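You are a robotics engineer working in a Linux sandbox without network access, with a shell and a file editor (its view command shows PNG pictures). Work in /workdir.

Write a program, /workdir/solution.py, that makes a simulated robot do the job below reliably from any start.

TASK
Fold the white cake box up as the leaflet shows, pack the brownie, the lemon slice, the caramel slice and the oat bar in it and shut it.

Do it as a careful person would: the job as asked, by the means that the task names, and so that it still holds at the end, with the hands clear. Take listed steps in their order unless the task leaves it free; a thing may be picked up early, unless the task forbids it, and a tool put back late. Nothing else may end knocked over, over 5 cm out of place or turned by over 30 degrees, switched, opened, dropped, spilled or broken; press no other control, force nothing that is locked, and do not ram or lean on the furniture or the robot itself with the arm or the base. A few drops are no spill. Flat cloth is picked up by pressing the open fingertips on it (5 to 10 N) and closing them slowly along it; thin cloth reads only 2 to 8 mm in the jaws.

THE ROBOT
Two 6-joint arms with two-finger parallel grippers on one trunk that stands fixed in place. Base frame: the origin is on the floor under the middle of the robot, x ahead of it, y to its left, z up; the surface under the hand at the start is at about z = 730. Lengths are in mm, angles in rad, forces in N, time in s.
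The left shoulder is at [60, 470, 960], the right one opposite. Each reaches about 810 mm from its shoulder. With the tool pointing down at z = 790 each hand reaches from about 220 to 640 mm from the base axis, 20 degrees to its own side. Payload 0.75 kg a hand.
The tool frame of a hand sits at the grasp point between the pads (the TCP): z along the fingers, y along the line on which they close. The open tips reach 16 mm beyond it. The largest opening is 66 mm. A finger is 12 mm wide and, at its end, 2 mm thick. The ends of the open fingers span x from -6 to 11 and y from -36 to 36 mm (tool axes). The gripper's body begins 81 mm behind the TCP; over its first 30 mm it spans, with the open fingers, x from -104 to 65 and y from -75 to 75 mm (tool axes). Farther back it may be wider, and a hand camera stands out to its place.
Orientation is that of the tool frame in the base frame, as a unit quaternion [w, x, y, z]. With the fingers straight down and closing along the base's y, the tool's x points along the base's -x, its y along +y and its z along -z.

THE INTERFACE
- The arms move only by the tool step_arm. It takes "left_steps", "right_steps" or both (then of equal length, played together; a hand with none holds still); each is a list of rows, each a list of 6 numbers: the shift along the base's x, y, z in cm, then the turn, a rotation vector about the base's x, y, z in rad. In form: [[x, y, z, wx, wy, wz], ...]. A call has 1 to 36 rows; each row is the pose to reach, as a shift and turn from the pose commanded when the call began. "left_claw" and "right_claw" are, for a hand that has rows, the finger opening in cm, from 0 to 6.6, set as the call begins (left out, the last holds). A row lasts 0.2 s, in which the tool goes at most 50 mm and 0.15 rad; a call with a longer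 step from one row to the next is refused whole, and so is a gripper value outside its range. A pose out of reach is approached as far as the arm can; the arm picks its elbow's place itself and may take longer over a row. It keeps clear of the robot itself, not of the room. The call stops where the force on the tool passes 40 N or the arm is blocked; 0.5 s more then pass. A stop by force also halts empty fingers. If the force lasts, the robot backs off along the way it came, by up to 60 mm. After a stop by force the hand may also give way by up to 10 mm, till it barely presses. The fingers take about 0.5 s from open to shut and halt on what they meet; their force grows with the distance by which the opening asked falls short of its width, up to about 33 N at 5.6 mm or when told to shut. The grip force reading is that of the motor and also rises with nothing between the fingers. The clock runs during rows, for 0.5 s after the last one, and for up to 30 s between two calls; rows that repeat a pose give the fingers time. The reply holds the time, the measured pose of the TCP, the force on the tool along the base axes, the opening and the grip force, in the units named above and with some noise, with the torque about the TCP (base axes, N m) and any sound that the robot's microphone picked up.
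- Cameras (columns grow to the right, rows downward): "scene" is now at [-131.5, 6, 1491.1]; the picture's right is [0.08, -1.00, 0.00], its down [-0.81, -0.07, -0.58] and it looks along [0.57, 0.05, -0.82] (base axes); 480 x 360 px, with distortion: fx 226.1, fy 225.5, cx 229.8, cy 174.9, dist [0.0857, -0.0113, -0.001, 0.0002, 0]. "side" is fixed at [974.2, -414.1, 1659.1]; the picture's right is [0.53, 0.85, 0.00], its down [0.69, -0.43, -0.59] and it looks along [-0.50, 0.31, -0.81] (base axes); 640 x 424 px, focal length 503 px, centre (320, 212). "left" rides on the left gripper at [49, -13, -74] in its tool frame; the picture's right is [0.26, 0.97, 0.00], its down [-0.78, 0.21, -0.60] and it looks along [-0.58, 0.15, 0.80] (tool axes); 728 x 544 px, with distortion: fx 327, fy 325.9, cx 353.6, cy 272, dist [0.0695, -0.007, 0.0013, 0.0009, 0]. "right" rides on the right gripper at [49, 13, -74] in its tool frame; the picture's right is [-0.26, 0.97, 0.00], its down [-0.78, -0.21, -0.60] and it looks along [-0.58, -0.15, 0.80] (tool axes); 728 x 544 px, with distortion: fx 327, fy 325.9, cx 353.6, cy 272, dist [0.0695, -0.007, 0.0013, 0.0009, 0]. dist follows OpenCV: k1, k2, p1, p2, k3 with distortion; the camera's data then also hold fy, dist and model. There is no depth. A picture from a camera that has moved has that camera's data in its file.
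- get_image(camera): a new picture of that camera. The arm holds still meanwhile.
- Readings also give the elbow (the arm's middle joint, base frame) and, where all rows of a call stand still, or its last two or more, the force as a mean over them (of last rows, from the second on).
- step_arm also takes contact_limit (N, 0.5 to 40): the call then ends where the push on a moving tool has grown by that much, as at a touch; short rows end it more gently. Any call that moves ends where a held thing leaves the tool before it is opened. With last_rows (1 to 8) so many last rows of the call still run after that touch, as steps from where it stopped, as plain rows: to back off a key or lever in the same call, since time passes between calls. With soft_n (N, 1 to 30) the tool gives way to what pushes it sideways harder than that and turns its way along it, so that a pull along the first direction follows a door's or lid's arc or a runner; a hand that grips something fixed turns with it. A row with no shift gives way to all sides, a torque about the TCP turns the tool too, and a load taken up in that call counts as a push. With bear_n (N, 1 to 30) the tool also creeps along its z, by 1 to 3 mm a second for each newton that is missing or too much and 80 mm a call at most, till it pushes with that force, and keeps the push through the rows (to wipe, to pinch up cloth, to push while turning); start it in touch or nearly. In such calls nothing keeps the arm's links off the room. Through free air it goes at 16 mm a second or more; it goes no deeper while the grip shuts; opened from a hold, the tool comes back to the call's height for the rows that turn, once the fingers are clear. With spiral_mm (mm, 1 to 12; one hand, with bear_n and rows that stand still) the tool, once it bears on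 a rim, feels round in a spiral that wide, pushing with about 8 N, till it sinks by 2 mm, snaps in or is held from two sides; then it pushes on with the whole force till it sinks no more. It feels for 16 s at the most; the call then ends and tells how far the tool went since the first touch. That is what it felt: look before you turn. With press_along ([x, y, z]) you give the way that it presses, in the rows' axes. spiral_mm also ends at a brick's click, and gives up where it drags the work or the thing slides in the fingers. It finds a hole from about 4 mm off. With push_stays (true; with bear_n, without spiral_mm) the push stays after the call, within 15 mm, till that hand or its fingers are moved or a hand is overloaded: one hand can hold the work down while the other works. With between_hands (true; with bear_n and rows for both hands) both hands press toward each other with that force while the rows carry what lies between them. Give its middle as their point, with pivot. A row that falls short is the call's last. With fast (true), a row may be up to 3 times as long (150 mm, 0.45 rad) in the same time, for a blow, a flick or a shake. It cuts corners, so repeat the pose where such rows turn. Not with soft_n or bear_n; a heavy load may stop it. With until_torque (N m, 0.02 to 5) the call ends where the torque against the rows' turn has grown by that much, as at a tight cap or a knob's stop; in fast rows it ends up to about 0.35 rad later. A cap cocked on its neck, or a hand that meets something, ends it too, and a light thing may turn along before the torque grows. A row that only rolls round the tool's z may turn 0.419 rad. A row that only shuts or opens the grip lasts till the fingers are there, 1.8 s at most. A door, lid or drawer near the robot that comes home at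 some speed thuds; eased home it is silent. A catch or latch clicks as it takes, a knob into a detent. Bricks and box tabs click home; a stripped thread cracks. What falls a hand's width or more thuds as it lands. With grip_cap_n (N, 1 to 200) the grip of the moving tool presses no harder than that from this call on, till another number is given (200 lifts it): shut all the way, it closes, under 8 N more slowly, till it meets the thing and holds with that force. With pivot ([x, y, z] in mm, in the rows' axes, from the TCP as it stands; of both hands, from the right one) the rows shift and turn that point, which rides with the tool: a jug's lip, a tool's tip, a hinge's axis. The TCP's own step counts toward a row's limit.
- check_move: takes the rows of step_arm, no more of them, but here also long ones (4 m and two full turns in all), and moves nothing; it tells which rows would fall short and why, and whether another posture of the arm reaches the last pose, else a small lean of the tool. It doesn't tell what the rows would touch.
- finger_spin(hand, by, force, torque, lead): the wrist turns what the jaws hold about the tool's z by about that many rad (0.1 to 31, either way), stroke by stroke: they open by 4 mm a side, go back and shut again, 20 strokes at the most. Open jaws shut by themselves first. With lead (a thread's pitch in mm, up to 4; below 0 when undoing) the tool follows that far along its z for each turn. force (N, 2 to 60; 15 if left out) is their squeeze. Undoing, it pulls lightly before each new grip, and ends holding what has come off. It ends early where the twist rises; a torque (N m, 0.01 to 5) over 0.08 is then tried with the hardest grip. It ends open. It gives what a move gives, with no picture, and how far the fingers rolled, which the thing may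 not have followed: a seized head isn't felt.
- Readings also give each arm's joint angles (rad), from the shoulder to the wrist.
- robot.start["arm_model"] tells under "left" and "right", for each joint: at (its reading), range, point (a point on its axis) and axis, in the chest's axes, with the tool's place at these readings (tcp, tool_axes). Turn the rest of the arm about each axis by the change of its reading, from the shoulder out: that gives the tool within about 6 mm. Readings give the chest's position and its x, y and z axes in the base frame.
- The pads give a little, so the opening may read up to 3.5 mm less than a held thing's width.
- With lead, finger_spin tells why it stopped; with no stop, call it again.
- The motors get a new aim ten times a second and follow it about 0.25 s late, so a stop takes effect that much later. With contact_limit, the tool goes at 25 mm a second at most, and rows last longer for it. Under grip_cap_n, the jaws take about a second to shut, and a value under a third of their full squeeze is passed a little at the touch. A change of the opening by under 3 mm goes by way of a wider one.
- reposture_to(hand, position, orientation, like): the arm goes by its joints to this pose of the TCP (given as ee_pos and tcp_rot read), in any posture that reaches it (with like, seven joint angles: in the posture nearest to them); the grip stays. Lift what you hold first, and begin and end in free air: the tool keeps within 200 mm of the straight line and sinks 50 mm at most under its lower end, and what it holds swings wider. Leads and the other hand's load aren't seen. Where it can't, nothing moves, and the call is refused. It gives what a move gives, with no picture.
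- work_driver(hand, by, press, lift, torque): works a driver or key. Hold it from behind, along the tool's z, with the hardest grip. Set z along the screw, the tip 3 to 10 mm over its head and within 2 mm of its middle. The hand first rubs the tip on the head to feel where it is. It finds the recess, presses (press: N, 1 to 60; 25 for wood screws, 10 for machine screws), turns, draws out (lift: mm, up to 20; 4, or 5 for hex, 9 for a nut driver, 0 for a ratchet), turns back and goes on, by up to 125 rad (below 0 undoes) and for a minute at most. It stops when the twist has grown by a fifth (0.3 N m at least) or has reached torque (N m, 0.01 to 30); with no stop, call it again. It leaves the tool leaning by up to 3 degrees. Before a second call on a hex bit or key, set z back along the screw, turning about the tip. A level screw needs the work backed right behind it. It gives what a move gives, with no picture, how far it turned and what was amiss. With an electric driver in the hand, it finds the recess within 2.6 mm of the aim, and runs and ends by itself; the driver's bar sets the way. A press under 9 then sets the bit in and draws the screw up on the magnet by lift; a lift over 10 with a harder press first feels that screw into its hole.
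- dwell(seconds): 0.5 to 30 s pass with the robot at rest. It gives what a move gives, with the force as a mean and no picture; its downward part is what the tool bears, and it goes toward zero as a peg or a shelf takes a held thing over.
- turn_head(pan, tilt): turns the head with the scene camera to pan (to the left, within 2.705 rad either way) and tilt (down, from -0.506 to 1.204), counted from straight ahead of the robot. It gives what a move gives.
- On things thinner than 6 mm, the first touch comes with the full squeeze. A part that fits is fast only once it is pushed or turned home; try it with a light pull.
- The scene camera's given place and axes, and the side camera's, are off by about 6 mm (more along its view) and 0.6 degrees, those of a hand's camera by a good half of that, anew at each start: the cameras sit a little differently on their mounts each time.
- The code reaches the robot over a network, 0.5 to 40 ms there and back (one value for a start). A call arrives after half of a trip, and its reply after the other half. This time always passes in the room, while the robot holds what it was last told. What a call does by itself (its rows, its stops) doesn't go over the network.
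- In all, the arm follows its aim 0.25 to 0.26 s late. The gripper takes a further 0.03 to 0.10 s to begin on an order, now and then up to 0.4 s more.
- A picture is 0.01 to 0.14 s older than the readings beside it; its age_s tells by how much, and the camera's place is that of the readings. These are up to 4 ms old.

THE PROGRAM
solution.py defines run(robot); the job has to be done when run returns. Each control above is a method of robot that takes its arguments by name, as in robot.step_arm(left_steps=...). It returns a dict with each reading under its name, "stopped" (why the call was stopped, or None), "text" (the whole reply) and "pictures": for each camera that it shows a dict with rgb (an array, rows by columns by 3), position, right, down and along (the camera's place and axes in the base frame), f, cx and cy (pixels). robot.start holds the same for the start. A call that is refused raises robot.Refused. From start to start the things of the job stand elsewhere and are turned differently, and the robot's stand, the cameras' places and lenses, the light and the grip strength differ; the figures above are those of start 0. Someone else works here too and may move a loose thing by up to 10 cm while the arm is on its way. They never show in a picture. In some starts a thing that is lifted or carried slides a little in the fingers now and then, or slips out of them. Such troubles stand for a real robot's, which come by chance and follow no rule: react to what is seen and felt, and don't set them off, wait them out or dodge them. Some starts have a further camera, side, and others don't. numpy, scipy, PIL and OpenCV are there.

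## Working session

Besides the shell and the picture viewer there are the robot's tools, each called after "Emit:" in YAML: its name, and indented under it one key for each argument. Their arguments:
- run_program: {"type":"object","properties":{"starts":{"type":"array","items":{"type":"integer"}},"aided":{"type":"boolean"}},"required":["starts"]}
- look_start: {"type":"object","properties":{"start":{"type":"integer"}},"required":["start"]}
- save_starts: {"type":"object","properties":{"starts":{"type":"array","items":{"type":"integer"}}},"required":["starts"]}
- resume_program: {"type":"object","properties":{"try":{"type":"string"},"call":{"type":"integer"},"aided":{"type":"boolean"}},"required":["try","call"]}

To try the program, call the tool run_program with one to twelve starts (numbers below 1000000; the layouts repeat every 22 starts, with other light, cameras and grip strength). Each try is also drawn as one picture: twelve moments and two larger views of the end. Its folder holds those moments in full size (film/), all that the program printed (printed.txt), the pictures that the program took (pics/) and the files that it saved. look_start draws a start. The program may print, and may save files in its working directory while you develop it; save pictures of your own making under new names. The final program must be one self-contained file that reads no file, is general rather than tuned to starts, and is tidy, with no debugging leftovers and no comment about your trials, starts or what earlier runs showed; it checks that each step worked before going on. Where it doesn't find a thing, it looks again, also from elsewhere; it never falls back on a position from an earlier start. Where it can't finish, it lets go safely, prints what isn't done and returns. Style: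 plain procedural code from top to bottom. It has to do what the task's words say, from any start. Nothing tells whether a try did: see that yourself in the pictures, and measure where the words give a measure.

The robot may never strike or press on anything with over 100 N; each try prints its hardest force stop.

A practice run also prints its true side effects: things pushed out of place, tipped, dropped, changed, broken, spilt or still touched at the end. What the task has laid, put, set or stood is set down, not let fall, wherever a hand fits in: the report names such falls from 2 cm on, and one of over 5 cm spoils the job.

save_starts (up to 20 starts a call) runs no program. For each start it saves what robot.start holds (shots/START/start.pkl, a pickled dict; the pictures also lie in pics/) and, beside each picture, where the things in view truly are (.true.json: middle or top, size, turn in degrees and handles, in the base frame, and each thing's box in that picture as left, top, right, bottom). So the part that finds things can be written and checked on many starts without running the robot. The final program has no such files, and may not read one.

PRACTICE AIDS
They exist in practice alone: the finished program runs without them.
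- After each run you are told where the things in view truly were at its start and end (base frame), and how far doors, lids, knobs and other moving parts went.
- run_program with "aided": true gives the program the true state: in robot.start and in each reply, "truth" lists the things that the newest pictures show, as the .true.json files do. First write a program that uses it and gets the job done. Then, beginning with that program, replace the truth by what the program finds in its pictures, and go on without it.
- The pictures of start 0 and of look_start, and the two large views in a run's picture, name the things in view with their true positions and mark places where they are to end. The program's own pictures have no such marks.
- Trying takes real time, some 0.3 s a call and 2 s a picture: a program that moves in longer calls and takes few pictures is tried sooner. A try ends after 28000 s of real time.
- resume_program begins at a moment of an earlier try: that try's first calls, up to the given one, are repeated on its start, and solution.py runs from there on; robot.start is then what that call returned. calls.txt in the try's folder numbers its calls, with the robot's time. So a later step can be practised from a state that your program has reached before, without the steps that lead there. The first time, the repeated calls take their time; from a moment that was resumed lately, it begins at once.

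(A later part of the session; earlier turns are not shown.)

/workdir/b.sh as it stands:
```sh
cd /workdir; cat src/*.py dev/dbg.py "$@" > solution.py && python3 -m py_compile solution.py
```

```bash
cd /workdir && cat runs/187_start332/log.txt | cut -c1-130; cat src/d_cake.py src/g_pack.py src/h_run.py
```

```text
287:   see th=1 F=90 T=86 I=94 B=-1 L=2 Fl=-0 Sn=88 Efn=90 Ebn=85 Wn=91 Sf=87 Eff=90 Ebf=84 Wf=100 x=406 y=-54 | err 
287: hold left
287: prise flap
292:   see pinch flap in2 dip2.6 slid4.0 w+4.2 F30 end-14.8
297:   see th=1 F=90 T=86 I=94 B=-2 L=2 Fl=-1 Sn=88 Efn=90 Ebn=85 Wn=91 Sf=87 Eff=90 Ebf=84 Wf=100 x=406 y=-54 | err 
297: hold left
297: prise flap
302:   see pinch flap in6 dip2.3 slid0.9 w-2.6 F27 end-8.5
307:   see th=1 F=90 T=86 I=94 B=-2 L=2 Fl=19 Sn=88 Efn=90 Ebn=85 Wn=91 Sf=87 Eff=90 Ebf=84 Wf=100 x=406 y=-54 | err 
307: hold left
307: sweep flap
313:   see th=1 F=90 T=86 I=94 B=-2 L=3 Fl=62 Sn=88 Efn=90 Ebn=85 Wn=91 Sf=87 Eff=90 Ebf=84 Wf=100 x=407 y=-53 | err 
# ---------------------------------------------------------------- seeing the cakes

# Each cake's length, width and height, and its colours from matt to glossy. A colour is the
# logarithm of red, of green over red and of blue over red, less those of the table's wood.
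CAKES = {"brownie": (vec(49, 39, 23), [(-1.5, 0.12, 0.46), (-0.92, -0.02, 0.26), (-0.88, 0.11, 0.43)]),
         "lemon slice": (vec(64, 38, 21), [(0.3, 0.07, -0.65), (0.3, 0.09, -0.3), (0.4, 0.12, -0.1)]),
         "caramel slice": (vec(64, 38, 22), [(-0.6, -0.18, -0.06), (-0.48, -0.09, 0.1), (-0.35, -0.01, 0.25)]),
         "oat bar": (vec(73.5, 37, 22), [(0.07, -0.16, -0.4), (0.2, -0.11, -0.17), (0.3, -0.08, -0.05)])}
OTHER_COLOURS = [(0, 0, 0), (0.25, 0.02, 0.06), (-0.4, -0.02, -0.05), (0.1, 0.11, 0.3), (0.25, 0.22, 0.56), (-0.4, 0.24, 0.62)]
CAKE_FLOOR = TABLE + 3.5


def cake_edges(view, size, poses):
    """How plainly the picture shows the top and foot edges of a cake of this size at each pose (x, y, turn)."""
    outs = np.repeat([EX, EY, -EX, -EY], 7, axis=0)
    rim = (outs + np.cross(outs, EZ) * np.tile(np.linspace(-0.8, 0.8, 7), 4)[:, None]) * size / 2
    turns = Rotation.from_rotvec(-poses[:, 2:] * EZ).as_matrix()
    feet, outs = rim @ turns + np.c_[poses[:, :2], np.full(len(poses), CAKE_FLOOR)][:, None], outs @ turns
    sight = view["position"] - feet
    step = outs * (0.7 + np.linalg.norm(sight, axis=2, keepdims=True) / view["focal"][0])
    plain = []
    for points in (feet + EZ * size[2], feet):
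        inside, outside = (np.log(4 + np.array([sample(view["rgb"][..., c], pixels) for c in range(3)]))
                           for pixels in (project(view, points - step), project(view, points + step)))
        plain.append(np.tanh(np.linalg.norm(inside - outside, axis=0) / 0.5))
    facing = 0.5 * (np.sum(sight * outs, axis=2) > 0)
    return np.sum(plain[0] + facing * plain[1], axis=1) / np.sum(1 + facing, axis=1)


def fit_cake(view, size, pose):
    """The pose next to this one at which a cake's edges show best."""
    for step in (1.0, 0.3):
        poses = pose + np.array(list(itertools.product(range(-3, 4), repeat=3))) * vec(1, 1, 2 * DEG) * step
        pose = poses[cake_edges(view, size, poses).argmax()]
    return pose


def find_cake(view, name, near, radius, enough):
    """A cake's x, y and turn, sought by its colour and shape within radius of near; None if it doesn't show."""
    size, colours = CAKES[name]
    span = np.arange(-radius - 60, radius + 61, 2.0)
    cells, top = np.dstack(np.meshgrid(span, span, 0, indexing="ij")), vec(*near[:2], CAKE_FLOOR + size[2])
    pixels = project(view, cells + top)
    rgb = np.dstack([sample(view["rgb"][..., c], pixels, view["wood"][c]) for c in range(3)])
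    colour = np.log((cv2.medianBlur(rgb, 3) + 3) / view["wood"])
    colour[..., 1:] -= colour[..., :1]
    own, rival, other = (np.linalg.norm((colour[:, :, None] - known) / vec(0.3, 0.06, 0.14), axis=3).min(axis=2)
                         for known in (colours, sum((CAKES[key][1] for key in CAKES if key != name), []), OTHER_COLOURS))
    like = np.float32(np.clip(1 + (rival - own) / 1.5, 0, 1) * (own < other))
    if view["camera"] in HANDS:
        like[sample(ARM[view["camera"]]["fingers"], pixels) > 0] = 0.2
    patch, sight = cells[abs(span) < 61][:, abs(span) < 61], view["position"] - top
    found = []
    for turn in np.arange(0, 180, 7.5) * DEG:
        layers = [(abs((patch - sight * depth / (sight[2] + depth)) @ rot_z(turn)) - size / 2)[..., :2].max(axis=2)
                  for depth in np.linspace(0, size[2], 3)]
        body, ring = layers[0] < 0, abs(np.min(layers, axis=0) - 6) < 4
        scores = cv2.filter2D(like, -1, body / body.sum() - ring / ring.sum()) * (np.linalg.norm(cells, axis=2) <= radius)
        found.append((scores.max(), *(near[:2] + cells.reshape(-1, 3)[scores.argmax(), :2]), turn))
    score, *pose = max(found)
    return fit_cake(view, size, pose) if score >= enough else None


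def confirm_cake(view, name, pose, radius):
    """A cake's pose as a closer view shows it; None if it has gone. Where glare hides its colour, its edges tell."""
    size, found = CAKES[name][0], find_cake(view, name, pose, radius, 0.7)
    if found is not None:
        return found
    found = fit_cake(view, size, pose)
    return found if cake_edges(view, size, found[None])[0] > 0.64 else None


# ---------------------------------------------------------------- packing

# The forces (N) with which the fingers meet a cake, stroke it and hold it. All but the oat bar are soft.
TOUCH, STROKE = 1, 3
GRIP = {name: 11 if name == "oat bar" else 5 for name in CAKES}


def obstacles(cakes):
    """The walls and these cakes as blocks: the foot's middle, the turn, and half length, half width and height."""
    walls = [((0, 83), (104, 6, 54)), ((-101.6, 0), (2, 88, 53)), ((101.6, 0), (2, 88, 53)),
             ((-72, -84), (30, 2, 51)), ((72, -84), (30, 2, 51))]
    return ([(at((*spot, 0), DOWN)[0], BOX[0], size) for spot, size in walls]
            + [(vec(*pose[:2], CAKE_FLOOR), pose[2], CAKES[name][0] / (2, 2, 1)) for name, pose in cakes.items()])


def clearance(points, blocks):
    return min((abs((points - foot) @ rot_z(turn)) - size).max(axis=1).min() for foot, turn, size in blocks)


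def hand_outline(point, tool, opening):
    """Points on the outside of the fingers and the camera."""
    fingers = [(x * (6 + 0.22 * up), y * (opening / 2 + 2 + 0.35 * up), -up)
               for x in (1, -1) for y in (1, -1) for up in range(0, 61, 10)]
    return point + np.array(fingers + [(x, y, -77) for x in (40, 62) for y in (-40, 0, 40)]) @ tool.T


def grasp_pose(spot, heading, lean, tilt=0.0):
    """The left hand round a cake, leaning along it and tilted across it (degrees).

    A hand that leans far takes the cake short of its middle.
    """
    tool = rot_z(heading) @ rot(EX * tilt * DEG) @ tool_frame(0, lean, 0)
    short = rot_z(heading) @ EX * np.interp(lean, (27, 36), (0, 6))
    return vec(*(spot[:2] + 6 * tool[:2, 2]), CAKE_FLOOR + 5.5 + abs(tool[2]) @ (7, 20, 0)) - short, tool


def reach_cost(point, tool):
    """A cost that rises as the left elbow straightens and as the shoulder nears its stop."""
    shoulder = inverse("left", point, tool)[1] - ARM["left"]["offset"][1]
    return 3 * max(stretch("left", point, tool) - 584, 0) + (100 * max(shoulder - 1.15, 0)) ** 2


def choose_place(name, heading, lean, width, packed):
    """The cost and the spot of the best of six places in the box for a cake that is held so."""
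    size = CAKES[name][0]
    length = size[0] + size[1] - width
    rim = np.array([(x * width, y * length, 5) for x in (-0.5, 0, 0.5) for y in (-0.5, -0.2, 0.2, 0.5)])
    choices = []
    for x, y in itertools.product((-50, 4, 56), (65 - length / 2, length / 2 - 74)):
        spot = at((x, y, 0), DOWN)[0]
        pose = grasp_pose(spot, heading, lean)
        points = np.r_[hand_outline(*pose, width + 8), spot + rim @ rot_z(-BOX[0])]
        choices.append((reach_cost(*pose) - 8 * min(clearance(points, obstacles(packed)), 6), *spot))
    return min(choices)[0], min(choices)[1:]


def choose_grasp(name, pose, others, packed):
    """How to hold a cake (heading, lean, tilt), the width that is gripped, the room round it, and where it goes."""
    blocks, choices = obstacles(others), []
    for across, lean in itertools.product((0, 1), range(0, 40, 3)):
        width = CAKES[name][0][1 - across]
        if width > 56:
            continue
        place_cost, spot = choose_place(name, BOX[0] - np.pi / 2, lean, width, packed)
        for heading, tilt in itertools.product(pose[2] + (across + vec(0, 2)) * np.pi / 2, range(-16, 17, 2)):
            point, tool = grasp_pose(pose, heading, lean, tilt)
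            q = inverse("left", point, tool)
            if 0.3 < q[4] < 2.1 and abs(q[5]) < 2.6:
                room = min(clearance(hand_outline(point, tool, width), blocks), 20)
                cost = (place_cost + reach_cost(point, tool) + (abs(tilt) + 6) * (1 + 2 * across)
                        + 0.4 * lean + 5 * abs(q[5]) - 5 * min(room, 12) + max(250 - (point - 150 * tool[:, 2])[0], 0))
                choices.append((cost, (heading, lean, tilt), width, room, spot))
    return min(choices)[1:]


def view_from_above(robot, spot, height, roll):
    """A steep view of a spot of the table from the left hand's camera."""
    away = vec(*spot[:2], 0) - SHOULDER["left"] * vec(1, 1, 0)
    point = vec(*spot[:2], TABLE + height) - unit(away) * max(np.linalg.norm(away) - 530, 15)
    travel(robot, {"left": (point, tool_frame(np.arctan2(away[1], away[0]) / DEG, 0, roll))}, 110, {"left": 66})
    return take(robot, "left")


def seek_cake(robot, name):
    """Finds a cake and those next to it: where it was last seen, or else between the tray and the box."""
    spot, tray = ROOM[name], ROOM["tray"].mean(axis=0)
    for height, roll, onward in ((130, 0, 0), (180, 0, 0.5), (130, 35, 0), (130, -70, 0.9), (200, 0, 0), (150, 70, 0)):
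        view = view_from_above(robot, spot, height, roll)
        pose = find_cake(view, name, spot, 110, 0.75)
        if pose is not None:
            others = {other: find_cake(view, other, pose, 90, 0.6) for other in CAKES if other != name}
            return pose, {other: seen for other, seen in others.items() if seen is not None}
        travel(robot, {"left": parked("left")})
        middle = tray + onward * (BOX[-2:] - tray)
        spot = find_cake(take(robot, "scene"), name, middle, 190, 0.4)
        spot = middle if spot is None else spot
    raise GiveUp("the " + name + " is not to be seen")


def carrying_way(start, end, heading, lean, tilt):
    """The poses that take a cake from one spot to another: low, but over the other cakes and the walls."""
    bearings = [np.arctan2(spot[1] - SHOULDER["left"][1], spot[0] - SHOULDER["left"][0]) for spot in (start, end)]
    headings = bearings + wrap(vec(heading, BOX[0] - np.pi / 2) - bearings)
    way = []
    for x, y, turn, slant in np.linspace((*start[:2], headings[0], tilt), (*end[:2], headings[1], 0), 16):
        point, tool = grasp_pose((x, y), turn, lean, slant)
        outside = (abs(vec(x - BOX[-2], y - BOX[-1], 0) @ rot_z(BOX[0])) - (104, 88, 0)).max()
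        way.append((point + EZ * np.interp(outside, (60, 90), (70, 36)), tool))
    return way


def set_jaws(robot, **orders):
    """Works the left fingers while the arm stays quite still."""
    reply = robot.step_arm(left_steps=[[0] * 6] * 8, **orders)
    read(reply)
    if reply["stopped"]:
        halted(HANDS)


def distance_out(spot):
    return np.linalg.norm(spot[:2] - SHOULDER["left"][:2])


def slide_cake(robot, name, pose, others):
    """Strokes a cake a little toward free room and better reach with the left fingertips.

    The stroke is shorter than the cake is wide, since a finger that slid off its edge would flip it.
    """
    def cost(shift):
        return max(distance_out(foot + shift) - 630, 0) - 2 * min(clearance(foot + shift + rim, obstacles(others)), 15)

    size, foot = CAKES[name][0], vec(*pose[:2], CAKE_FLOOR)
    rim = np.array(list(itertools.product((-0.5, 0, 0.5), (-0.5, 0, 0.5), [0]))) * size @ rot_z(-pose[2])
    shift = min((rot_z(turn * DEG) @ EX * 12 for turn in range(0, 360, 15)), key=cost)
    away, lean = foot - SHOULDER["left"], np.interp(distance_out(foot), (550, 700), (0, 43))
    top, tool = foot + (size[2] + 2) * EZ, tool_frame(np.arctan2(away[1], away[0]) / DEG, lean, 85)
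    travel(robot, {"left": (top - shift + 12 * EZ, tool)}, 75, {"left": 0})
    move(robot, {"left": [(top + way * shift, tool, vec(0, 0, -force, 0, 0, 0))
                          for way, force in ((-1, 0), (-1, STROKE), (1, STROKE), (1, 0))]}, 4)
    rise(robot, 90, ["left"])


def move_cake(robot, name, pose, others, packed):
    """Picks a cake up with the left hand and sets it down in the box, unless it has to be slid first or has been moved."""
    for back, radius in (((10, 0, -80), 14), ((0, 0, -40), 5)):
        grasp, width, room, spot = choose_grasp(name, pose, others, packed)
        point, tool = grasp_pose(pose, *grasp)
        if room < 2 or reach_cost(point, tool) > 20:
            slide_cake(robot, name, pose, others)
            return
        travel(robot, {"left": (point + tool @ back, tool)}, claws={"left": 66})
        pose = confirm_cake(take(robot, "left"), name, pose, radius)
        if pose is None:
            return
        ROOM[name] = pose
    point, tool = grasp_pose(pose, *grasp)
    move(robot, {"left": [(point - 34 * tool[:, 2], tool)] * 2 + [(point, tool)] * 2}, 8,
         {"left": min(66, width + 1.5 * max(room, 5))})
    move(robot, {"left": [(point, tool)] * 4}, claws={"left": width + 6}, grip_cap_n=STROKE)
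    set_jaws(robot, left_claw=0, grip_cap_n=TOUCH)
    set_jaws(robot, grip_cap_n=GRIP[name])
    goal = grasp_pose(spot, BOX[0] - np.pi / 2, grasp[1])
    goal = vec(*goal[0][:2], pose_of("left")[0][2] + 2.5), goal[1]
    way = carrying_way(pose, spot, *grasp)
    try:
        for stage, step in ((way[:1], 10), (way[1:], 25), ([goal] * 3, 10)):
            move(robot, {"left": stage}, step, carrying=True)
            if ARM["left"]["width"] < 14:
                raise Stopped("the " + name + " is not in the fingers")
    except Stopped:
        read(robot.dwell(seconds=2))
        if ARM["left"]["width"] >= 14:
            reached = np.argmin([np.linalg.norm(stop[0] - pose_of("left")[0]) for stop in way])
            move(robot, {"left": way[reached::-1] + [(point, tool)] * 2}, 12)
        raise
    ROOM[name] = vec(*spot)
    set_jaws(robot, left_claw=(width + 8) / 10)
    move(robot, {"left": [raised(goal, 90)]}, 12, grip_cap_n=200)


def restore_box(robot):
    """Slides the open box back beside the tray if it has been shoved away; tells whether it had been."""
    if lies_at(beside_tray(), 28):
        return False
    bring_box(robot, beside_tray(), 15)
    travel(robot, {"right": parked("right")}, headroom())
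    return True


def view_into_box(robot, point, tool):
    """A view of the open box from the left hand, once the box lies in its place."""
    for _ in range(4):
        travel(robot, {"left": at(point, tool)}, 110, {"left": 66})
        view = take(robot, "left")
        if not believe([view], [BOX], {}):
            look_round(robot, {})
        elif not restore_box(robot):
            break
    return view


def cakes_in_box(robot):
    """Gives the poses of the cakes in the box; it looks a second time if one that was put there doesn't show."""
    inside = {}
    for eye in (((-20, 35, 130), slanted(3, -7, EX)), ((-10, 0, 130), slanted(10, -12, EY))):
        view = view_into_box(robot, *eye)
        for name in CAKES:
            pose = find_cake(view, name, BOX[-2:], 100, 0.55)
            if pose is not None and overhang(name, pose) < 25 and all(np.linalg.norm((pose - other)[:2]) > 20
                                                                      for other in inside.values()):
                inside.setdefault(name, pose)
        if all(name in inside or np.linalg.norm(ROOM[name][:2] - BOX[-2:]) > 100 for name in CAKES):
            break
    return inside


def overhang(name, pose):
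    """How far a cake reaches out of the part of the box's floor that the wings and the flap leave free."""
    middle = vec(*(pose[:2] - BOX[-2:]), 0) @ rot_z(BOX[0]) + 6 * EY
    return (abs(middle) + abs(rot_z(pose[2] - BOX[0])) @ CAKES[name][0] / 2 - (93, 78, 99)).max()


def pack(robot):
    """Packs the cakes, the farthest first, until a look into the box shows all four."""
    travel(robot, {hand: parked(hand) for hand in HANDS}, 130)
    scene = take(robot, "scene")
    for name in CAKES:
        pose = find_cake(scene, name, ROOM["tray"].mean(axis=0), 190, 0.4)
        ROOM[name] = ROOM["tray"].mean(axis=0) if pose is None else pose
    tried = []
    for _ in range(24):
        inside = cakes_in_box(robot)
        missing = [name for name in CAKES if name not in inside or overhang(name, inside[name]) > 0]
        if not missing:
            return
        ROOM.update(inside)
        name = min(missing, key=lambda key: (tried.count(key) // 3, key not in inside, -distance_out(ROOM[key])))
        tried.append(name)
        inside.pop(name, None)
        attempt(robot, move_cake, name, *seek_cake(robot, name), inside)
    raise GiveUp("not packed: " + ", ".join(missing))


# ---------------------------------------------------------------- shutting

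def ray(fold):
    """The way that a panel of the lid's side leads when it has turned this far from lying flat."""
    return vec(0, -np.cos(fold * DEG), np.sin(fold * DEG))


def behind(back, lid, gap=0, down=0, onward=0, beyond=0, opening=66, farthest=145):
    """A pose of the right hand against the outside of the lid.

    From halfway on one fingertip pins the box at the lid's crease, and the other sets the lid's angle.
    """
    reach = min(np.interp(back + lid, (70, 135), (145, 71)), farthest) + beyond
    point = vec(0, -86.5, BOARD / 2) + 51.1 * ray(back) + reach * ray(back + lid) + (BOARD / 2 + gap) * ray(back + lid - 90)
    lean = np.interp(back + lid, (25, 60, 90, 150, 190), (45, 60, 60, 30, -10))
    return at(point - opening / 2 * ray(180 - lean), slanted(0, lean, EY), (0, onward, -down))


def before(y, z, lean, force=0):
    """A pose of the left hand at the middle of the box's front."""
    return at((0, y, z), tool_frame(-90, lean, 90), -force * EY)


def flap_point(lid, flap, reach):
    """The y and z of a point of the flap, this far from its crease, when the back wall stands upright."""
    return (vec(0, -86.5, 52.5) + 163.7 * ray(90 + lid) + reach * ray(90 + lid + flap))[1:]


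def at_edge(lid, flap, lean, force=0):
    """The left hand with the back of a finger against the flap's edge."""
    return before(*(flap_point(lid, flap, 43) - 16 * ray(90 + lean)[1:] - 7.6 * ray(lean)[1:]), lean, force)


def on_flap(lid, flap, reach, lean, force):
    """The left hand with its fingertips on the flap's face."""
    return before(*(flap_point(lid, flap, reach) + 3 * ray(lid + flap)[1:]), lean, force)


def tuck_flap(robot):
    """Leads the flap in behind the front wall with the left hand while the right one lowers the lid.

    The fingers come up under the flap's edge, since the pinning finger may turn the lid on. They bend the
    flap down by that edge, then bear on its face.
    """
    flap = min(angle("flap"), 64)
    push = np.interp(flap, (25, 60), (9, 2))
    move(robot, {"left": [before(76, 54, 50), before(80, 59, 50), before(flap_point(70, flap, 43)[0] - 2, 60, 55),
                          at_edge(64, flap, 55, push / 2), at_edge(64, flap, 10, push)]}, 10)
    move(robot, {"left": [at_edge(64, fold, 10, force) for fold, force in np.linspace((flap + 4, push), (103, 3), 4)]
                 + [on_flap(63, 106, 32, 12, 4), on_flap(70, 112, 32, 45, 6)],
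                 "right": [behind(90, lid, 0, down, down / 3)
                           for lid, down in zip((60, 60, 60, 60, 63, 70), (7, 7, 9, 11, 13, 14))]}, 4)
    move(robot, {"right": [behind(90, fold, 0, 14, 5) for fold in (76, 83)],
                 "left": [on_flap(76, 110, 25, 45, 6), on_flap(82, 101, 15, 45, 6)]}, 3)
    move(robot, {"left": [before(90, 63, 45), before(140, 66, 45)], "right": [behind(90, 84, 0, 14, 2)]}, 8)


def press_lid(robot):
    """Presses the tucked-in lid home with the right hand, which stands over it, and takes the hand away."""
    move(robot, {"right": [behind(90, fold, 0, 15, 2) for fold in range(84, 93)]}, 6)
    robot.dwell(seconds=10)
    move(robot, {"right": [behind(90, 90), behind(90, 90, 80, beyond=-60), behind(90, 90, 150, beyond=-120)]}, 8)


def lower_lid(robot):
    """Swings the lid over with the right hand, tucks its flap in and presses it home.

    A lid that is bent already is pushed next to its crease, or its wings would catch on the ears.
    """
    back, lid = angle("back"), min(angle("lid"), 55)
    fingers = {"opening": 0, "farthest": 145 if lid < 35 else 8}
    if back + angle("lid") > 168:
        travel(robot, {"right": behind(90, 80, 15)}, headroom(), {"right": 66})
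    else:
        hold_front(robot)
        travel(robot, {"right": behind(back, lid, 25, beyond=35, **fingers)}, headroom(), {"right": 0})
        move(robot, {"right": [behind(fold, lid, gap, **fingers) for fold, gap in np.linspace((back, 18), (90, 0), 12)]}, 15)
        move(robot, {"right": [behind(90, lid)] * 2}, 35, {"right": 66})
        move(robot, {"right": [behind(90, fold) for fold in np.linspace(lid, 60, 12)] + [behind(90, 60, 0, 7, 2)] * 2}, 8)
        tuck_flap(robot)
    press_lid(robot)


def shut(robot):
    """Shuts the lid, and sees that it stays shut with the hands clear."""
    for _ in range(4):
        attempt(robot, lower_lid)
        robot.dwell(seconds=10)
        expect({"back": 90, "lid": 91, "flap": 89, "near back ear": 90, "far back ear": 90})
        look_round(robot, {"back": (20, 90), "lid": (0, 94), "flap": (10, 110)})
        if angle("back") > 80 and angle("back") + angle("lid") > 168:
            look(robot, "right", at((-40, 10, 120), slanted(10, 0, EY)), {"lid": (75, 94)})
            travel(robot, {"right": parked("right")}, 150)
            if angle("back") + angle("lid") > 175:
                return
        elif angle("back") + angle("lid") < 60:
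            restore_box(robot)
    raise GiveUp("the lid is not shut")


def run(robot):
    steps = [(calibrate, "finding the blank"), (fold_walls, "the side walls"), (fold_ears, "the ears"),
             (fold_front, "the front wall"), (fold_lid, "the lid's wings and flap"), (fold_back, "the back wall"),
             (pack, "packing the cakes"), (shut, "shutting the lid")]
    read(robot.start)
    seat_cameras(robot.start)
    halted(HANDS)
    try:
        reset_arms(robot)
        while steps:
            if not any(attempt(robot, steps[0][0]) for _ in range(3)):
                raise GiveUp("the arms are stopped again and again")
            steps.pop(0)
        print("The box is folded, packed and shut.")
    except (GiveUp, robot.Refused) as trouble:
        print(f"Not finished: {trouble}. Not done: {', '.join(words for _, words in steps)}.")
        let_go(robot)
```

```bash
cd /workdir && ./b.sh && timeout 300 python3 dev/fake.py 3 2>&1 | tail -3
```

```text
left reach set_jaws<move_cake 585.72 3
left reach view_into_box<cakes_in_box 593.96 3
left reach hold<hold_front 572.56 3
```

Emit:
run_program:
  starts: [341,342,343,344,345,346,347,326,349,350,351]
  aided: true

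```text
start 341: the program ran to its end; ended at 1339 s after 478 calls; force stops 0; side effects: none; picture: runs/188_start341/film.png
truly, at the start (base frame, mm): white cake box middle [416.0, 4.0, 731.0], turned 170.0 degrees; brownie middle [530.0, 255.0, 746.0], turned 85.0 degrees; white cake box inside top [415.0, 2.0, 733.0], turned 170.0 degrees; lemon slice middle [457.0, 259.0, 744.0], turned 80.0 degrees; caramel slice middle [386.0, 267.0, 745.0], turned 78.0 degrees; oat bar middle [316.0, 285.0, 745.0], turned 84.0 degrees; chimney biscuit middle [468.0, 428.0, 766.0], turned -90.0 degrees; forked tree biscuit middle [516.0, 428.0, 776.0], turned -90.0 degrees; fence biscuit middle [468.0, 513.0, 760.0], turned -90.0 degrees; snowman biscuit middle [516.0, 513.0, 775.0], turned -90.0 degrees; forked tree biscuit middle [564.0, 428.0, 776.0], turned -90.0 degrees; white cake box right side middle [291.0, 27.0, 731.0], turned to 0.0 degrees (shut 90.0, open 0.0); pointed tree biscuit middle [564.0, 513.0, 781.0], turned -90.0 degrees; white cake box right back ear middle [271.0, -83.0, 731.0], turned to 0.0 degrees (shut 90.0, open 0.0); fence biscuit middle [468.0, 598.0, 760.0], turned -90.0 degrees; small steel tray middle [422.0, 267.0, 735.0], turned 82.0 degrees
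truly, at the end (base frame, mm): white cake box middle [377.0, -46.0, 731.0], turned 178.0 degrees; brownie middle [326.0, 0.0, 745.0], turned 87.0 degrees; white cake box inside top [377.0, -48.0, 733.0], turned 178.0 degrees; lemon slice middle [325.0, -85.0, 743.0], turned 88.0 degrees; caramel slice middle [379.0, -10.0, 744.0], turned 89.0 degrees; oat bar middle [432.0, -14.0, 744.0], turned 88.0 degrees; chimney biscuit middle [468.0, 428.0, 766.0], turned -90.0 degrees; forked tree biscuit middle [516.0, 428.0, 776.0], turned -90.0 degrees; fence biscuit middle [468.0, 513.0, 760.0], turned -90.0 degrees; snowman biscuit middle [516.0, 513.0, 775.0], turned -90.0 degrees; forked tree biscuit middle [564.0, 428.0, 776.0], turned -90.0 degrees; small steel tray middle [422.0, 267.0, 735.0], turned 82.0 degrees; pointed tree biscuit middle [564.0, 513.0, 781.0], turned -90.0 degrees; fence biscuit middle [468.0, 598.0, 760.0], turned -90.0 degrees; small biscuit holder middle [540.0, 513.0, 739.0], turned -90.0 degrees; gingerbread man middle [516.0, 598.0, 774.0], turned -90.0 degrees
truly, parts that move: white cake box right side turns from 90 (shut) to 0 (open) degrees: 0 at the start, 0 to 147.9 on the way, 89.4 at the end; white cake box right back ear turns from 90 (shut) to 0 (open) degrees: 0 at the start, -27.8 to 152.9 on the way, 89.6 at the end; white cake box lid flap turns from 90 (shut) to 0 (open) degrees: 0 at the start, 0 to 112.8 on the way, 88.1 at the end; white cake box inner wall turns from 90 (shut) to 0 (open) degrees: -0 at the start, -0 to 135.1 on the way, 96.3 at the end; white cake box wall top turns from 90 (shut) to 0 (open) degrees: -0 at the start, -0.4 to 84.4 on the way, 82.8 at the end; white cake box front wall turns from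 90 (shut) to 0 (open) degrees: -0 at the start, -0.3 to 90.5 on the way, 89.5 at the end; white cake box right front ear turns from 90 (shut) to 0 (open) degrees: 0 at the start, -27.8 to 151.9 on the way, 89.6 at the end; white cake box left front ear turns from 90 (shut) to 0 (open) degrees: -0 at the start, -41 to 146.5 on the way, 89.6 at the end

start 342: the program ran to its end; ended at 1440 s after 508 calls; force stops 0; side effects: none; picture: runs/188_start342/film.png
truly, at the start (base frame, mm): white cake box middle [413.0, -114.0, 731.0], turned -161.0 degrees; brownie middle [475.0, 212.0, 746.0], turned 73.0 degrees; white cake box inside top [413.0, -115.0, 733.0], turned -161.0 degrees; lemon slice middle [405.0, 230.0, 744.0], turned 68.0 degrees; caramel slice middle [337.0, 254.0, 745.0], turned 66.0 degrees; oat bar middle [272.0, 285.0, 745.0], turned 72.0 degrees; white cake box front wall middle [375.0, -8.0, 731.0], turned to -0.0 degrees (shut 90.0, open 0.0); white cake box wall top middle [366.0, 19.0, 731.0], turned to -0.0 degrees (shut 90.0, open 0.0); forked tree biscuit middle [466.0, 478.0, 776.0], turned -90.0 degrees; chimney biscuit middle [418.0, 478.0, 766.0], turned -90.0 degrees; white cake box inner wall middle [357.0, 46.0, 731.0], turned to -0.0 degrees (shut 90.0, open 0.0); forked tree biscuit middle [514.0, 478.0, 776.0], turned -90.0 degrees; white cake box right front ear middle [256.0, -49.0, 731.0], turned to -0.0 degrees (shut 90.0, open 0.0); white cake box right side middle [292.0, -156.0, 731.0], turned to 0.0 degrees (shut 90.0, open 0.0); snowman biscuit middle [466.0, 563.0, 775.0], turned -90.0 degrees; white cake box left front ear middle [495.0, 34.0, 731.0], turned to -0.0 degrees (shut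 90.0, open 0.0)
truly, at the end (base frame, mm): white cake box middle [387.0, -40.0, 731.0], turned -180.0 degrees; brownie middle [334.0, 2.0, 745.0], turned 91.0 degrees; white cake box inside top [387.0, -42.0, 733.0], turned -180.0 degrees; lemon slice middle [334.0, -79.0, 743.0], turned 90.0 degrees; caramel slice middle [390.0, -2.0, 744.0], turned 91.0 degrees; oat bar middle [390.0, -75.0, 744.0], turned 90.0 degrees; chimney biscuit middle [418.0, 478.0, 766.0], turned -90.0 degrees; forked tree biscuit middle [466.0, 478.0, 776.0], turned -90.0 degrees; forked tree biscuit middle [514.0, 478.0, 776.0], turned -90.0 degrees; snowman biscuit middle [466.0, 563.0, 775.0], turned -90.0 degrees; fence biscuit middle [418.0, 563.0, 760.0], turned -90.0 degrees; pointed tree biscuit middle [514.0, 563.0, 781.0], turned -90.0 degrees; small steel tray middle [372.0, 246.0, 735.0], turned 70.0 degrees; small biscuit holder middle [490.0, 563.0, 739.0], turned -90.0 degrees; ridge biscuit middle [562.0, 563.0, 766.0], turned -90.0 degrees; gingerbread man middle [466.0, 648.0, 774.0], turned -90.0 degrees
truly, parts that move: white cake box front wall turns from 90 (shut) to 0 (open) degrees: -0 at the start, -0.3 to 90.6 on the way, 89.4 at the end; white cake box wall top turns from 90 (shut) to 0 (open) degrees: -0 at the start, -0.8 to 87.9 on the way, 86.8 at the end; white cake box inner wall turns from 90 (shut) to 0 (open) degrees: -0 at the start, -0 to 130 on the way, 92.4 at the end; white cake box right front ear turns from 90 (shut) to 0 (open) degrees: -0 at the start, -40.4 to 148 on the way, 89.6 at the end; white cake box right side turns from 90 (shut) to 0 (open) degrees: 0 at the start, 0 to 151.3 on the way, 89.5 at the end; white cake box left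 front ear turns from 90 (shut) to 0 (open) degrees: -0 at the start, -75.2 to 148.7 on the way, 89.6 at the end; white cake box right lid wing turns from 90 (shut) to 0 (open) degrees: 0 at the start, 0 to 159.4 on the way, 90.8 at the end; white cake box lid turns from 90 (shut) to 0 (open) degrees: 0 at the start, -1.8 to 92.4 on the way, 92.4 at the end

start 343: the program ran to its end; ended at 1258 s after 441 calls; force stops 0; side effects: none; picture: runs/188_start343/film.png
truly, at the start (base frame, mm): white cake box middle [426.0, -54.0, 731.0], turned -171.0 degrees; brownie middle [276.0, 260.0, 746.0], turned -93.0 degrees; white cake box inside top [426.0, -56.0, 733.0], turned -171.0 degrees; lemon slice middle [348.0, 259.0, 744.0], turned -98.0 degrees; caramel slice middle [420.0, 253.0, 745.0], turned -100.0 degrees; oat bar middle [491.0, 239.0, 745.0], turned -94.0 degrees; small steel tray middle [383.0, 252.0, 735.0], turned -96.0 degrees; white cake box right side middle [300.0, -75.0, 731.0], turned to 0.0 degrees (shut 90.0, open 0.0); chimney biscuit middle [468.0, 478.0, 766.0], turned -90.0 degrees; white cake box right front ear middle [282.0, 36.0, 731.0], turned to -0.0 degrees (shut 90.0, open 0.0); forked tree biscuit middle [516.0, 478.0, 776.0], turned -90.0 degrees; white cake box right back ear middle [319.0, -185.0, 731.0], turned to 0.0 degrees (shut 90.0, open 0.0); white cake box front wall middle [407.0, 57.0, 731.0], turned to -0.0 degrees (shut 90.0, open 0.0); white cake box inner wall middle [398.0, 113.0, 731.0], turned to -0.0 degrees (shut 90.0, open 0.0); white cake box wall top middle [402.0, 85.0, 731.0], turned to -0.0 degrees (shut 90.0, open 0.0); forked tree biscuit middle [564.0, 478.0, 776.0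], turned -90.0 degrees
truly, at the end (base frame, mm): white cake box middle [382.0, -45.0, 731.0], turned 180.0 degrees; brownie middle [437.0, -1.0, 745.0], turned -90.0 degrees; white cake box inside top [382.0, -47.0, 733.0], turned 180.0 degrees; lemon slice middle [384.0, -9.0, 743.0], turned -90.0 degrees; caramel slice middle [386.0, -86.0, 744.0], turned -90.0 degrees; oat bar middle [332.0, -16.0, 744.0], turned -89.0 degrees; chimney biscuit middle [468.0, 478.0, 766.0], turned -90.0 degrees; forked tree biscuit middle [516.0, 478.0, 776.0], turned -90.0 degrees; fence biscuit middle [468.0, 563.0, 760.0], turned -90.0 degrees; forked tree biscuit middle [564.0, 478.0, 776.0], turned -90.0 degrees; snowman biscuit middle [516.0, 563.0, 775.0], turned -90.0 degrees; small steel tray middle [383.0, 252.0, 735.0], turned -96.0 degrees; pointed tree biscuit middle [564.0, 563.0, 781.0], turned -90.0 degrees; white cake box back wall middle [382.0, -132.0, 757.0], turned to 90.0 degrees (shut 90.0, open 0.0); small biscuit holder middle [540.0, 563.0, 739.0], turned -90.0 degrees; white cake box left back ear middle [455.0, -129.0, 757.0], turned to 89.6 degrees (shut 90.0, open 0.0)
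truly, parts that move: white cake box right side turns from 90 (shut) to 0 (open) degrees: 0 at the start, 0 to 148.7 on the way, 89.4 at the end; white cake box right front ear turns from 90 (shut) to 0 (open) degrees: -0 at the start, -30.1 to 149.3 on the way, 89.6 at the end; white cake box right back ear turns from 90 (shut) to 0 (open) degrees: 0 at the start, -30.5 to 150.4 on the way, 89.6 at the end; white cake box front wall turns from 90 (shut) to 0 (open) degrees: -0 at the start, -0.2 to 90.5 on the way, 89.4 at the end; white cake box inner wall turns from 90 (shut) to 0 (open) degrees: -0 at the start, -0 to 133.3 on the way, 89.5 at the end; white cake box wall top turns from 90 (shut) to 0 (open) degrees: -0 at the start, -0.3 to 91.7 on the way, 89.7 at the end; white cake box lid flap turns from 90 (shut) to 0 (open) degrees: 0 at the start, 0 to 112.4 on the way, 88.3 at the end; white cake box right lid wing turns from 90 (shut) to 0 (open) degrees: 0 at the start, 0 to 160.8 on the way, 90.9 at the end

start 344: the program ran to its end; ended at 1241 s after 442 calls; force stops 0; side effects: none; picture: runs/188_start344/film.png
truly, at the start (base frame, mm): white cake box middle [338.0, -112.0, 731.0], turned -171.0 degrees; brownie middle [503.0, 244.0, 746.0], turned 107.0 degrees; white cake box inside top [338.0, -114.0, 733.0], turned -171.0 degrees; lemon slice middle [435.0, 220.0, 744.0], turned 102.0 degrees; caramel slice middle [366.0, 200.0, 745.0], turned 100.0 degrees; oat bar middle [294.0, 190.0, 745.0], turned 106.0 degrees; white cake box front wall middle [321.0, -1.0, 731.0], turned to -0.0 degrees (shut 90.0, open 0.0); white cake box wall top middle [317.0, 27.0, 731.0], turned to -0.0 degrees (shut 90.0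, open 0.0); white cake box left side middle [464.0, -93.0, 731.0], turned to 0.0 degrees (shut 90.0, open 0.0); white cake box inner wall middle [313.0, 55.0, 731.0], turned to -0.0 degrees (shut 90.0, open 0.0); white cake box right side middle [212.0, -131.0, 731.0], turned to 0.0 degrees (shut 90.0, open 0.0); white cake box left front ear middle [447.0, 18.0, 731.0], turned to -0.0 degrees (shut 90.0, open 0.0); white cake box back wall middle [355.0, -223.0, 731.0], turned to -0.0 degrees (shut 90.0, open 0.0); white cake box right front ear middle [196.0, -20.0, 731.0], turned to -0.0 degrees (shut 90.0, open 0.0); white cake box left back ear middle [480.0, -204.0, 731.0], turned to 0.0 degrees (shut 90.0, open 0.0); white cake box right back ear middle [229.0, -242.0, 731.0], turned to 0.0 degrees (shut 90.0, open 0.0)
truly, at the end (base frame, mm): white cake box middle [379.0, -45.0, 731.0], turned 179.0 degrees; brownie middle [329.0, 1.0, 745.0], turned 90.0 degrees; white cake box inside top [379.0, -47.0, 733.0], turned 179.0 degrees; lemon slice middle [325.0, -81.0, 743.0], turned 89.0 degrees; caramel slice middle [380.0, -81.0, 744.0], turned 89.0 degrees; oat bar middle [434.0, -14.0, 744.0], turned 90.0 degrees; chimney biscuit middle [468.0, 428.0, 766.0], turned -90.0 degrees; forked tree biscuit middle [516.0, 428.0, 776.0], turned -90.0 degrees; fence biscuit middle [468.0, 513.0, 760.0], turned -90.0 degrees; snowman biscuit middle [516.0, 513.0, 775.0], turned -90.0 degrees; forked tree biscuit middle [564.0, 428.0, 776.0], turned -90.0 degrees; pointed tree biscuit middle [564.0, 513.0, 781.0], turned -90.0 degrees; fence biscuit middle [468.0, 598.0, 760.0], turned -90.0 degrees; small biscuit holder middle [540.0, 513.0, 739.0], turned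 -90.0 degrees; small steel tray middle [400.0, 214.0, 735.0], turned 104.0 degrees; gingerbread man middle [516.0, 598.0, 774.0], turned -90.0 degrees
truly, parts that move: white cake box front wall turns from 90 (shut) to 0 (open) degrees: -0 at the start, -0.3 to 90.6 on the way, 89.4 at the end; white cake box wall top turns from 90 (shut) to 0 (open) degrees: -0 at the start, -0.8 to 91.2 on the way, 89.8 at the end; white cake box left side turns from 90 (shut) to 0 (open) degrees: 0 at the start, 0 to 148.7 on the way, 89.4 at the end; white cake box inner wall turns from 90 (shut) to 0 (open) degrees: -0 at the start, -0 to 133.7 on the way, 89.4 at the end; white cake box right side turns from 90 (shut) to 0 (open) degrees: 0 at the start, 0 to 148.1 on the way, 89.4 at the end; white cake box left front ear turns from 90 (shut) to 0 (open) degrees: -0 at the start, -29.7 to 147.2 on the way, 89.6 at the end; white cake box back wall turns from 90 (shut) to 0 (open) degrees: -0 at the start, -1.2 to 90.5 on the way, 89.8 at the end; white cake box right front ear turns from 90 (shut) to 0 (open) degrees: -0 at the start, -27.8 to 149.7 on the way, 89.6 at the end

start 345: the program ran to its end; ended at 1176 s after 410 calls; force stops 0; side effects: none; picture: runs/188_start345/film.png
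truly, at the start (base frame, mm): white cake box middle [396.0, -79.0, 731.0], turned 161.0 degrees; brownie middle [269.0, 283.0, 746.0], turned -95.0 degrees; white cake box inside top [395.0, -80.0, 733.0], turned 161.0 degrees; lemon slice middle [341.0, 281.0, 744.0], turned -100.0 degrees; caramel slice middle [413.0, 273.0, 745.0], turned -102.0 degrees; oat bar middle [483.0, 257.0, 745.0], turned -96.0 degrees; chimney biscuit middle [468.0, 478.0, 766.0], turned -90.0 degrees; white cake box right side middle [276.0, -37.0, 731.0], turned to 0.0 degrees (shut 90.0, open 0.0); forked tree biscuit middle [516.0, 478.0, 776.0], turned -90.0 degrees; white cake box right front ear middle [312.0, 69.0, 731.0], turned to -0.0 degrees (shut 90.0, open 0.0); small steel tray middle [377.0, 273.0, 735.0], turned -98.0 degrees; forked tree biscuit middle [564.0, 478.0, 776.0], turned -90.0 degrees; white cake box right back ear middle [239.0, -143.0, 731.0], turned to 0.0 degrees (shut 90.0, open 0.0); white cake box front wall middle [432.0, 27.0, 731.0], turned to -0.0 degrees (shut 90.0, open 0.0); fence biscuit middle [468.0, 563.0, 760.0], turned -90.0 degrees; snowman biscuit middle [516.0, 563.0, 775.0], turned -90.0 degrees
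truly, at the end (base frame, mm): white cake box middle [379.0, -49.0, 731.0], turned 179.0 degrees; brownie middle [434.0, -6.0, 745.0], turned -91.0 degrees; white cake box inside top [379.0, -51.0, 733.0], turned 179.0 degrees; lemon slice middle [381.0, -9.0, 743.0], turned -91.0 degrees; caramel slice middle [383.0, -92.0, 744.0], turned -91.0 degrees; oat bar middle [329.0, -17.0, 744.0], turned -91.0 degrees; chimney biscuit middle [468.0, 478.0, 766.0], turned -90.0 degrees; forked tree biscuit middle [516.0, 478.0, 776.0], turned -90.0 degrees; small steel tray middle [377.0, 273.0, 735.0], turned -98.0 degrees; forked tree biscuit middle [564.0, 478.0, 776.0], turned -90.0 degrees; fence biscuit middle [468.0, 563.0, 760.0], turned -90.0 degrees; snowman biscuit middle [516.0, 563.0, 775.0], turned -90.0 degrees; pointed tree biscuit middle [564.0, 563.0, 781.0], turned -90.0 degrees; white cake box back wall middle [378.0, -136.0, 757.0], turned to 89.8 degrees (shut 90.0, open 0.0); small biscuit holder middle [540.0, 563.0, 739.0], turned -90.0 degrees; white cake box left back ear middle [451.0, -133.0, 757.0], turned to 89.6 degrees (shut 90.0, open 0.0)
truly, parts that move: white cake box right side turns from 90 (shut) to 0 (open) degrees: 0 at the start, 0 to 147.9 on the way, 89.4 at the end; white cake box right front ear turns from 90 (shut) to 0 (open) degrees: -0 at the start, -27.8 to 145.6 on the way, 89.6 at the end; white cake box right back ear turns from 90 (shut) to 0 (open) degrees: 0 at the start, -27.8 to 151.2 on the way, 89.6 at the end; white cake box front wall turns from 90 (shut) to 0 (open) degrees: -0 at the start, -0.2 to 90.5 on the way, 89.4 at the end; white cake box left lid wing turns from 90 (shut) to 0 (open) degrees: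 0 at the start, 0 to 169.4 on the way, 90.9 at the end; white cake box lid flap turns from 90 (shut) to 0 (open) degrees: 0 at the start, 0 to 114.3 on the way, 88 at the end; white cake box lid turns from 90 (shut) to 0 (open) degrees: 0 at the start, -1.9 to 92.2 on the way, 92.2 at the end; white cake box left back ear turns from 90 (shut) to 0 (open) degrees: 0 at the start, -31.6 to 150.4 on the way, 89.6 at the end

start 346: the program ran to its end; ended at 1295 s after 452 calls; force stops 0; side effects: none; picture: runs/188_start346/film.png
truly, at the start (base frame, mm): white cake box middle [351.0, -55.0, 731.0], turned 166.0 degrees; brownie middle [683.0, 221.0, 746.0], turned 96.0 degrees; white cake box inside top [351.0, -57.0, 733.0], turned 166.0 degrees; lemon slice middle [611.0, 210.0, 744.0], turned 91.0 degrees; caramel slice middle [540.0, 204.0, 745.0], turned 89.0 degrees; oat bar middle [467.0, 206.0, 745.0], turned 95.0 degrees; white cake box back wall middle [324.0, -164.0, 731.0], turned to -0.0 degrees (shut 90.0, open 0.0); white cake box left side middle [475.0, -86.0, 731.0], turned to 0.0 degrees (shut 90.0, open 0.0); white cake box right side middle [228.0, -24.0, 731.0], turned to 0.0 degrees (shut 90.0, open 0.0); white cake box left back ear middle [448.0, -194.0, 731.0], turned to 0.0 degrees (shut 90.0, open 0.0); white cake box front wall middle [379.0, 54.0, 731.0], turned to -0.0 degrees (shut 90.0, open 0.0); white cake box lid middle [298.0, -268.0, 731.0], turned to 0.0 degrees (shut 90.0, open 0.0); white cake box wall top middle [386.0, 82.0, 731.0], turned to -0.0 degrees (shut 90.0, open 0.0); white cake box left front ear middle [502.0, 23.0, 731.0], turned to -0.0 degrees (shut 90.0, open 0.0); white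 cake box left lid wing middle [411.0, -299.0, 731.0], turned to 0.0 degrees (shut 90.0, open 0.0); white cake box right front ear middle [256.0, 85.0, 731.0], turned to -0.0 degrees (shut 90.0, open 0.0)
truly, at the end (base frame, mm): white cake box middle [381.0, -35.0, 731.0], turned -179.0 degrees; brownie middle [384.0, -91.0, 745.0], turned 1.0 degrees; white cake box inside top [381.0, -37.0, 733.0], turned -179.0 degrees; lemon slice middle [328.0, -1.0, 743.0], turned 91.0 degrees; caramel slice middle [384.0, 2.0, 744.0], turned 91.0 degrees; oat bar middle [435.0, -4.0, 744.0], turned 91.0 degrees; chimney biscuit middle [468.0, 428.0, 766.0], turned -90.0 degrees; forked tree biscuit middle [516.0, 428.0, 776.0], turned -90.0 degrees; fence biscuit middle [468.0, 513.0, 760.0], turned -90.0 degrees; snowman biscuit middle [516.0, 513.0, 775.0], turned -90.0 degrees; forked tree biscuit middle [564.0, 428.0, 776.0], turned -90.0 degrees; pointed tree biscuit middle [564.0, 513.0, 781.0], turned -90.0 degrees; fence biscuit middle [468.0, 598.0, 760.0], turned -90.0 degrees; small biscuit holder middle [540.0, 513.0, 739.0], turned -90.0 degrees; gingerbread man middle [516.0, 598.0, 774.0], turned -90.0 degrees; white cake box back wall middle [383.0, -122.0, 757.0], turned to 89.8 degrees (shut 90.0, open 0.0)
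truly, parts that move: white cake box back wall turns from 90 (shut) to 0 (open) degrees: -0 at the start, -1.5 to 90.5 on the way, 89.8 at the end; white cake box left side turns from 90 (shut) to 0 (open) degrees: 0 at the start, 0 to 161.3 on the way, 89.8 at the end; white cake box right side turns from 90 (shut) to 0 (open) degrees: 0 at the start, 0 to 148.4 on the way, 89.4 at the end; white cake box left back ear turns from 90 (shut) to 0 (open) degrees: 0 at the start, -74.7 to 149.4 on the way, 89.6 at the end; white cake box front wall turns from 90 (shut) to 0 (open) degrees: -0 at the start, -0.4 to 90.6 on the way, 89.4 at the end; white cake box lid turns from 90 (shut) to 0 (open) degrees: 0 at the start, -1.9 to 91.9 on the way, 91.9 at the end; white cake box wall top turns from 90 (shut) to 0 (open) degrees: -0 at the start, -0.9 to 92.3 on the way, 90.6 at the end; white cake box left front ear turns from 90 (shut) to 0 (open) degrees: -0 at the start, -74.4 to 148.4 on the way, 89.6 at the end

start 347: the program ran to its end; ended at 1262 s after 449 calls; force stops 0; side effects: none; picture: runs/188_start347/film.png
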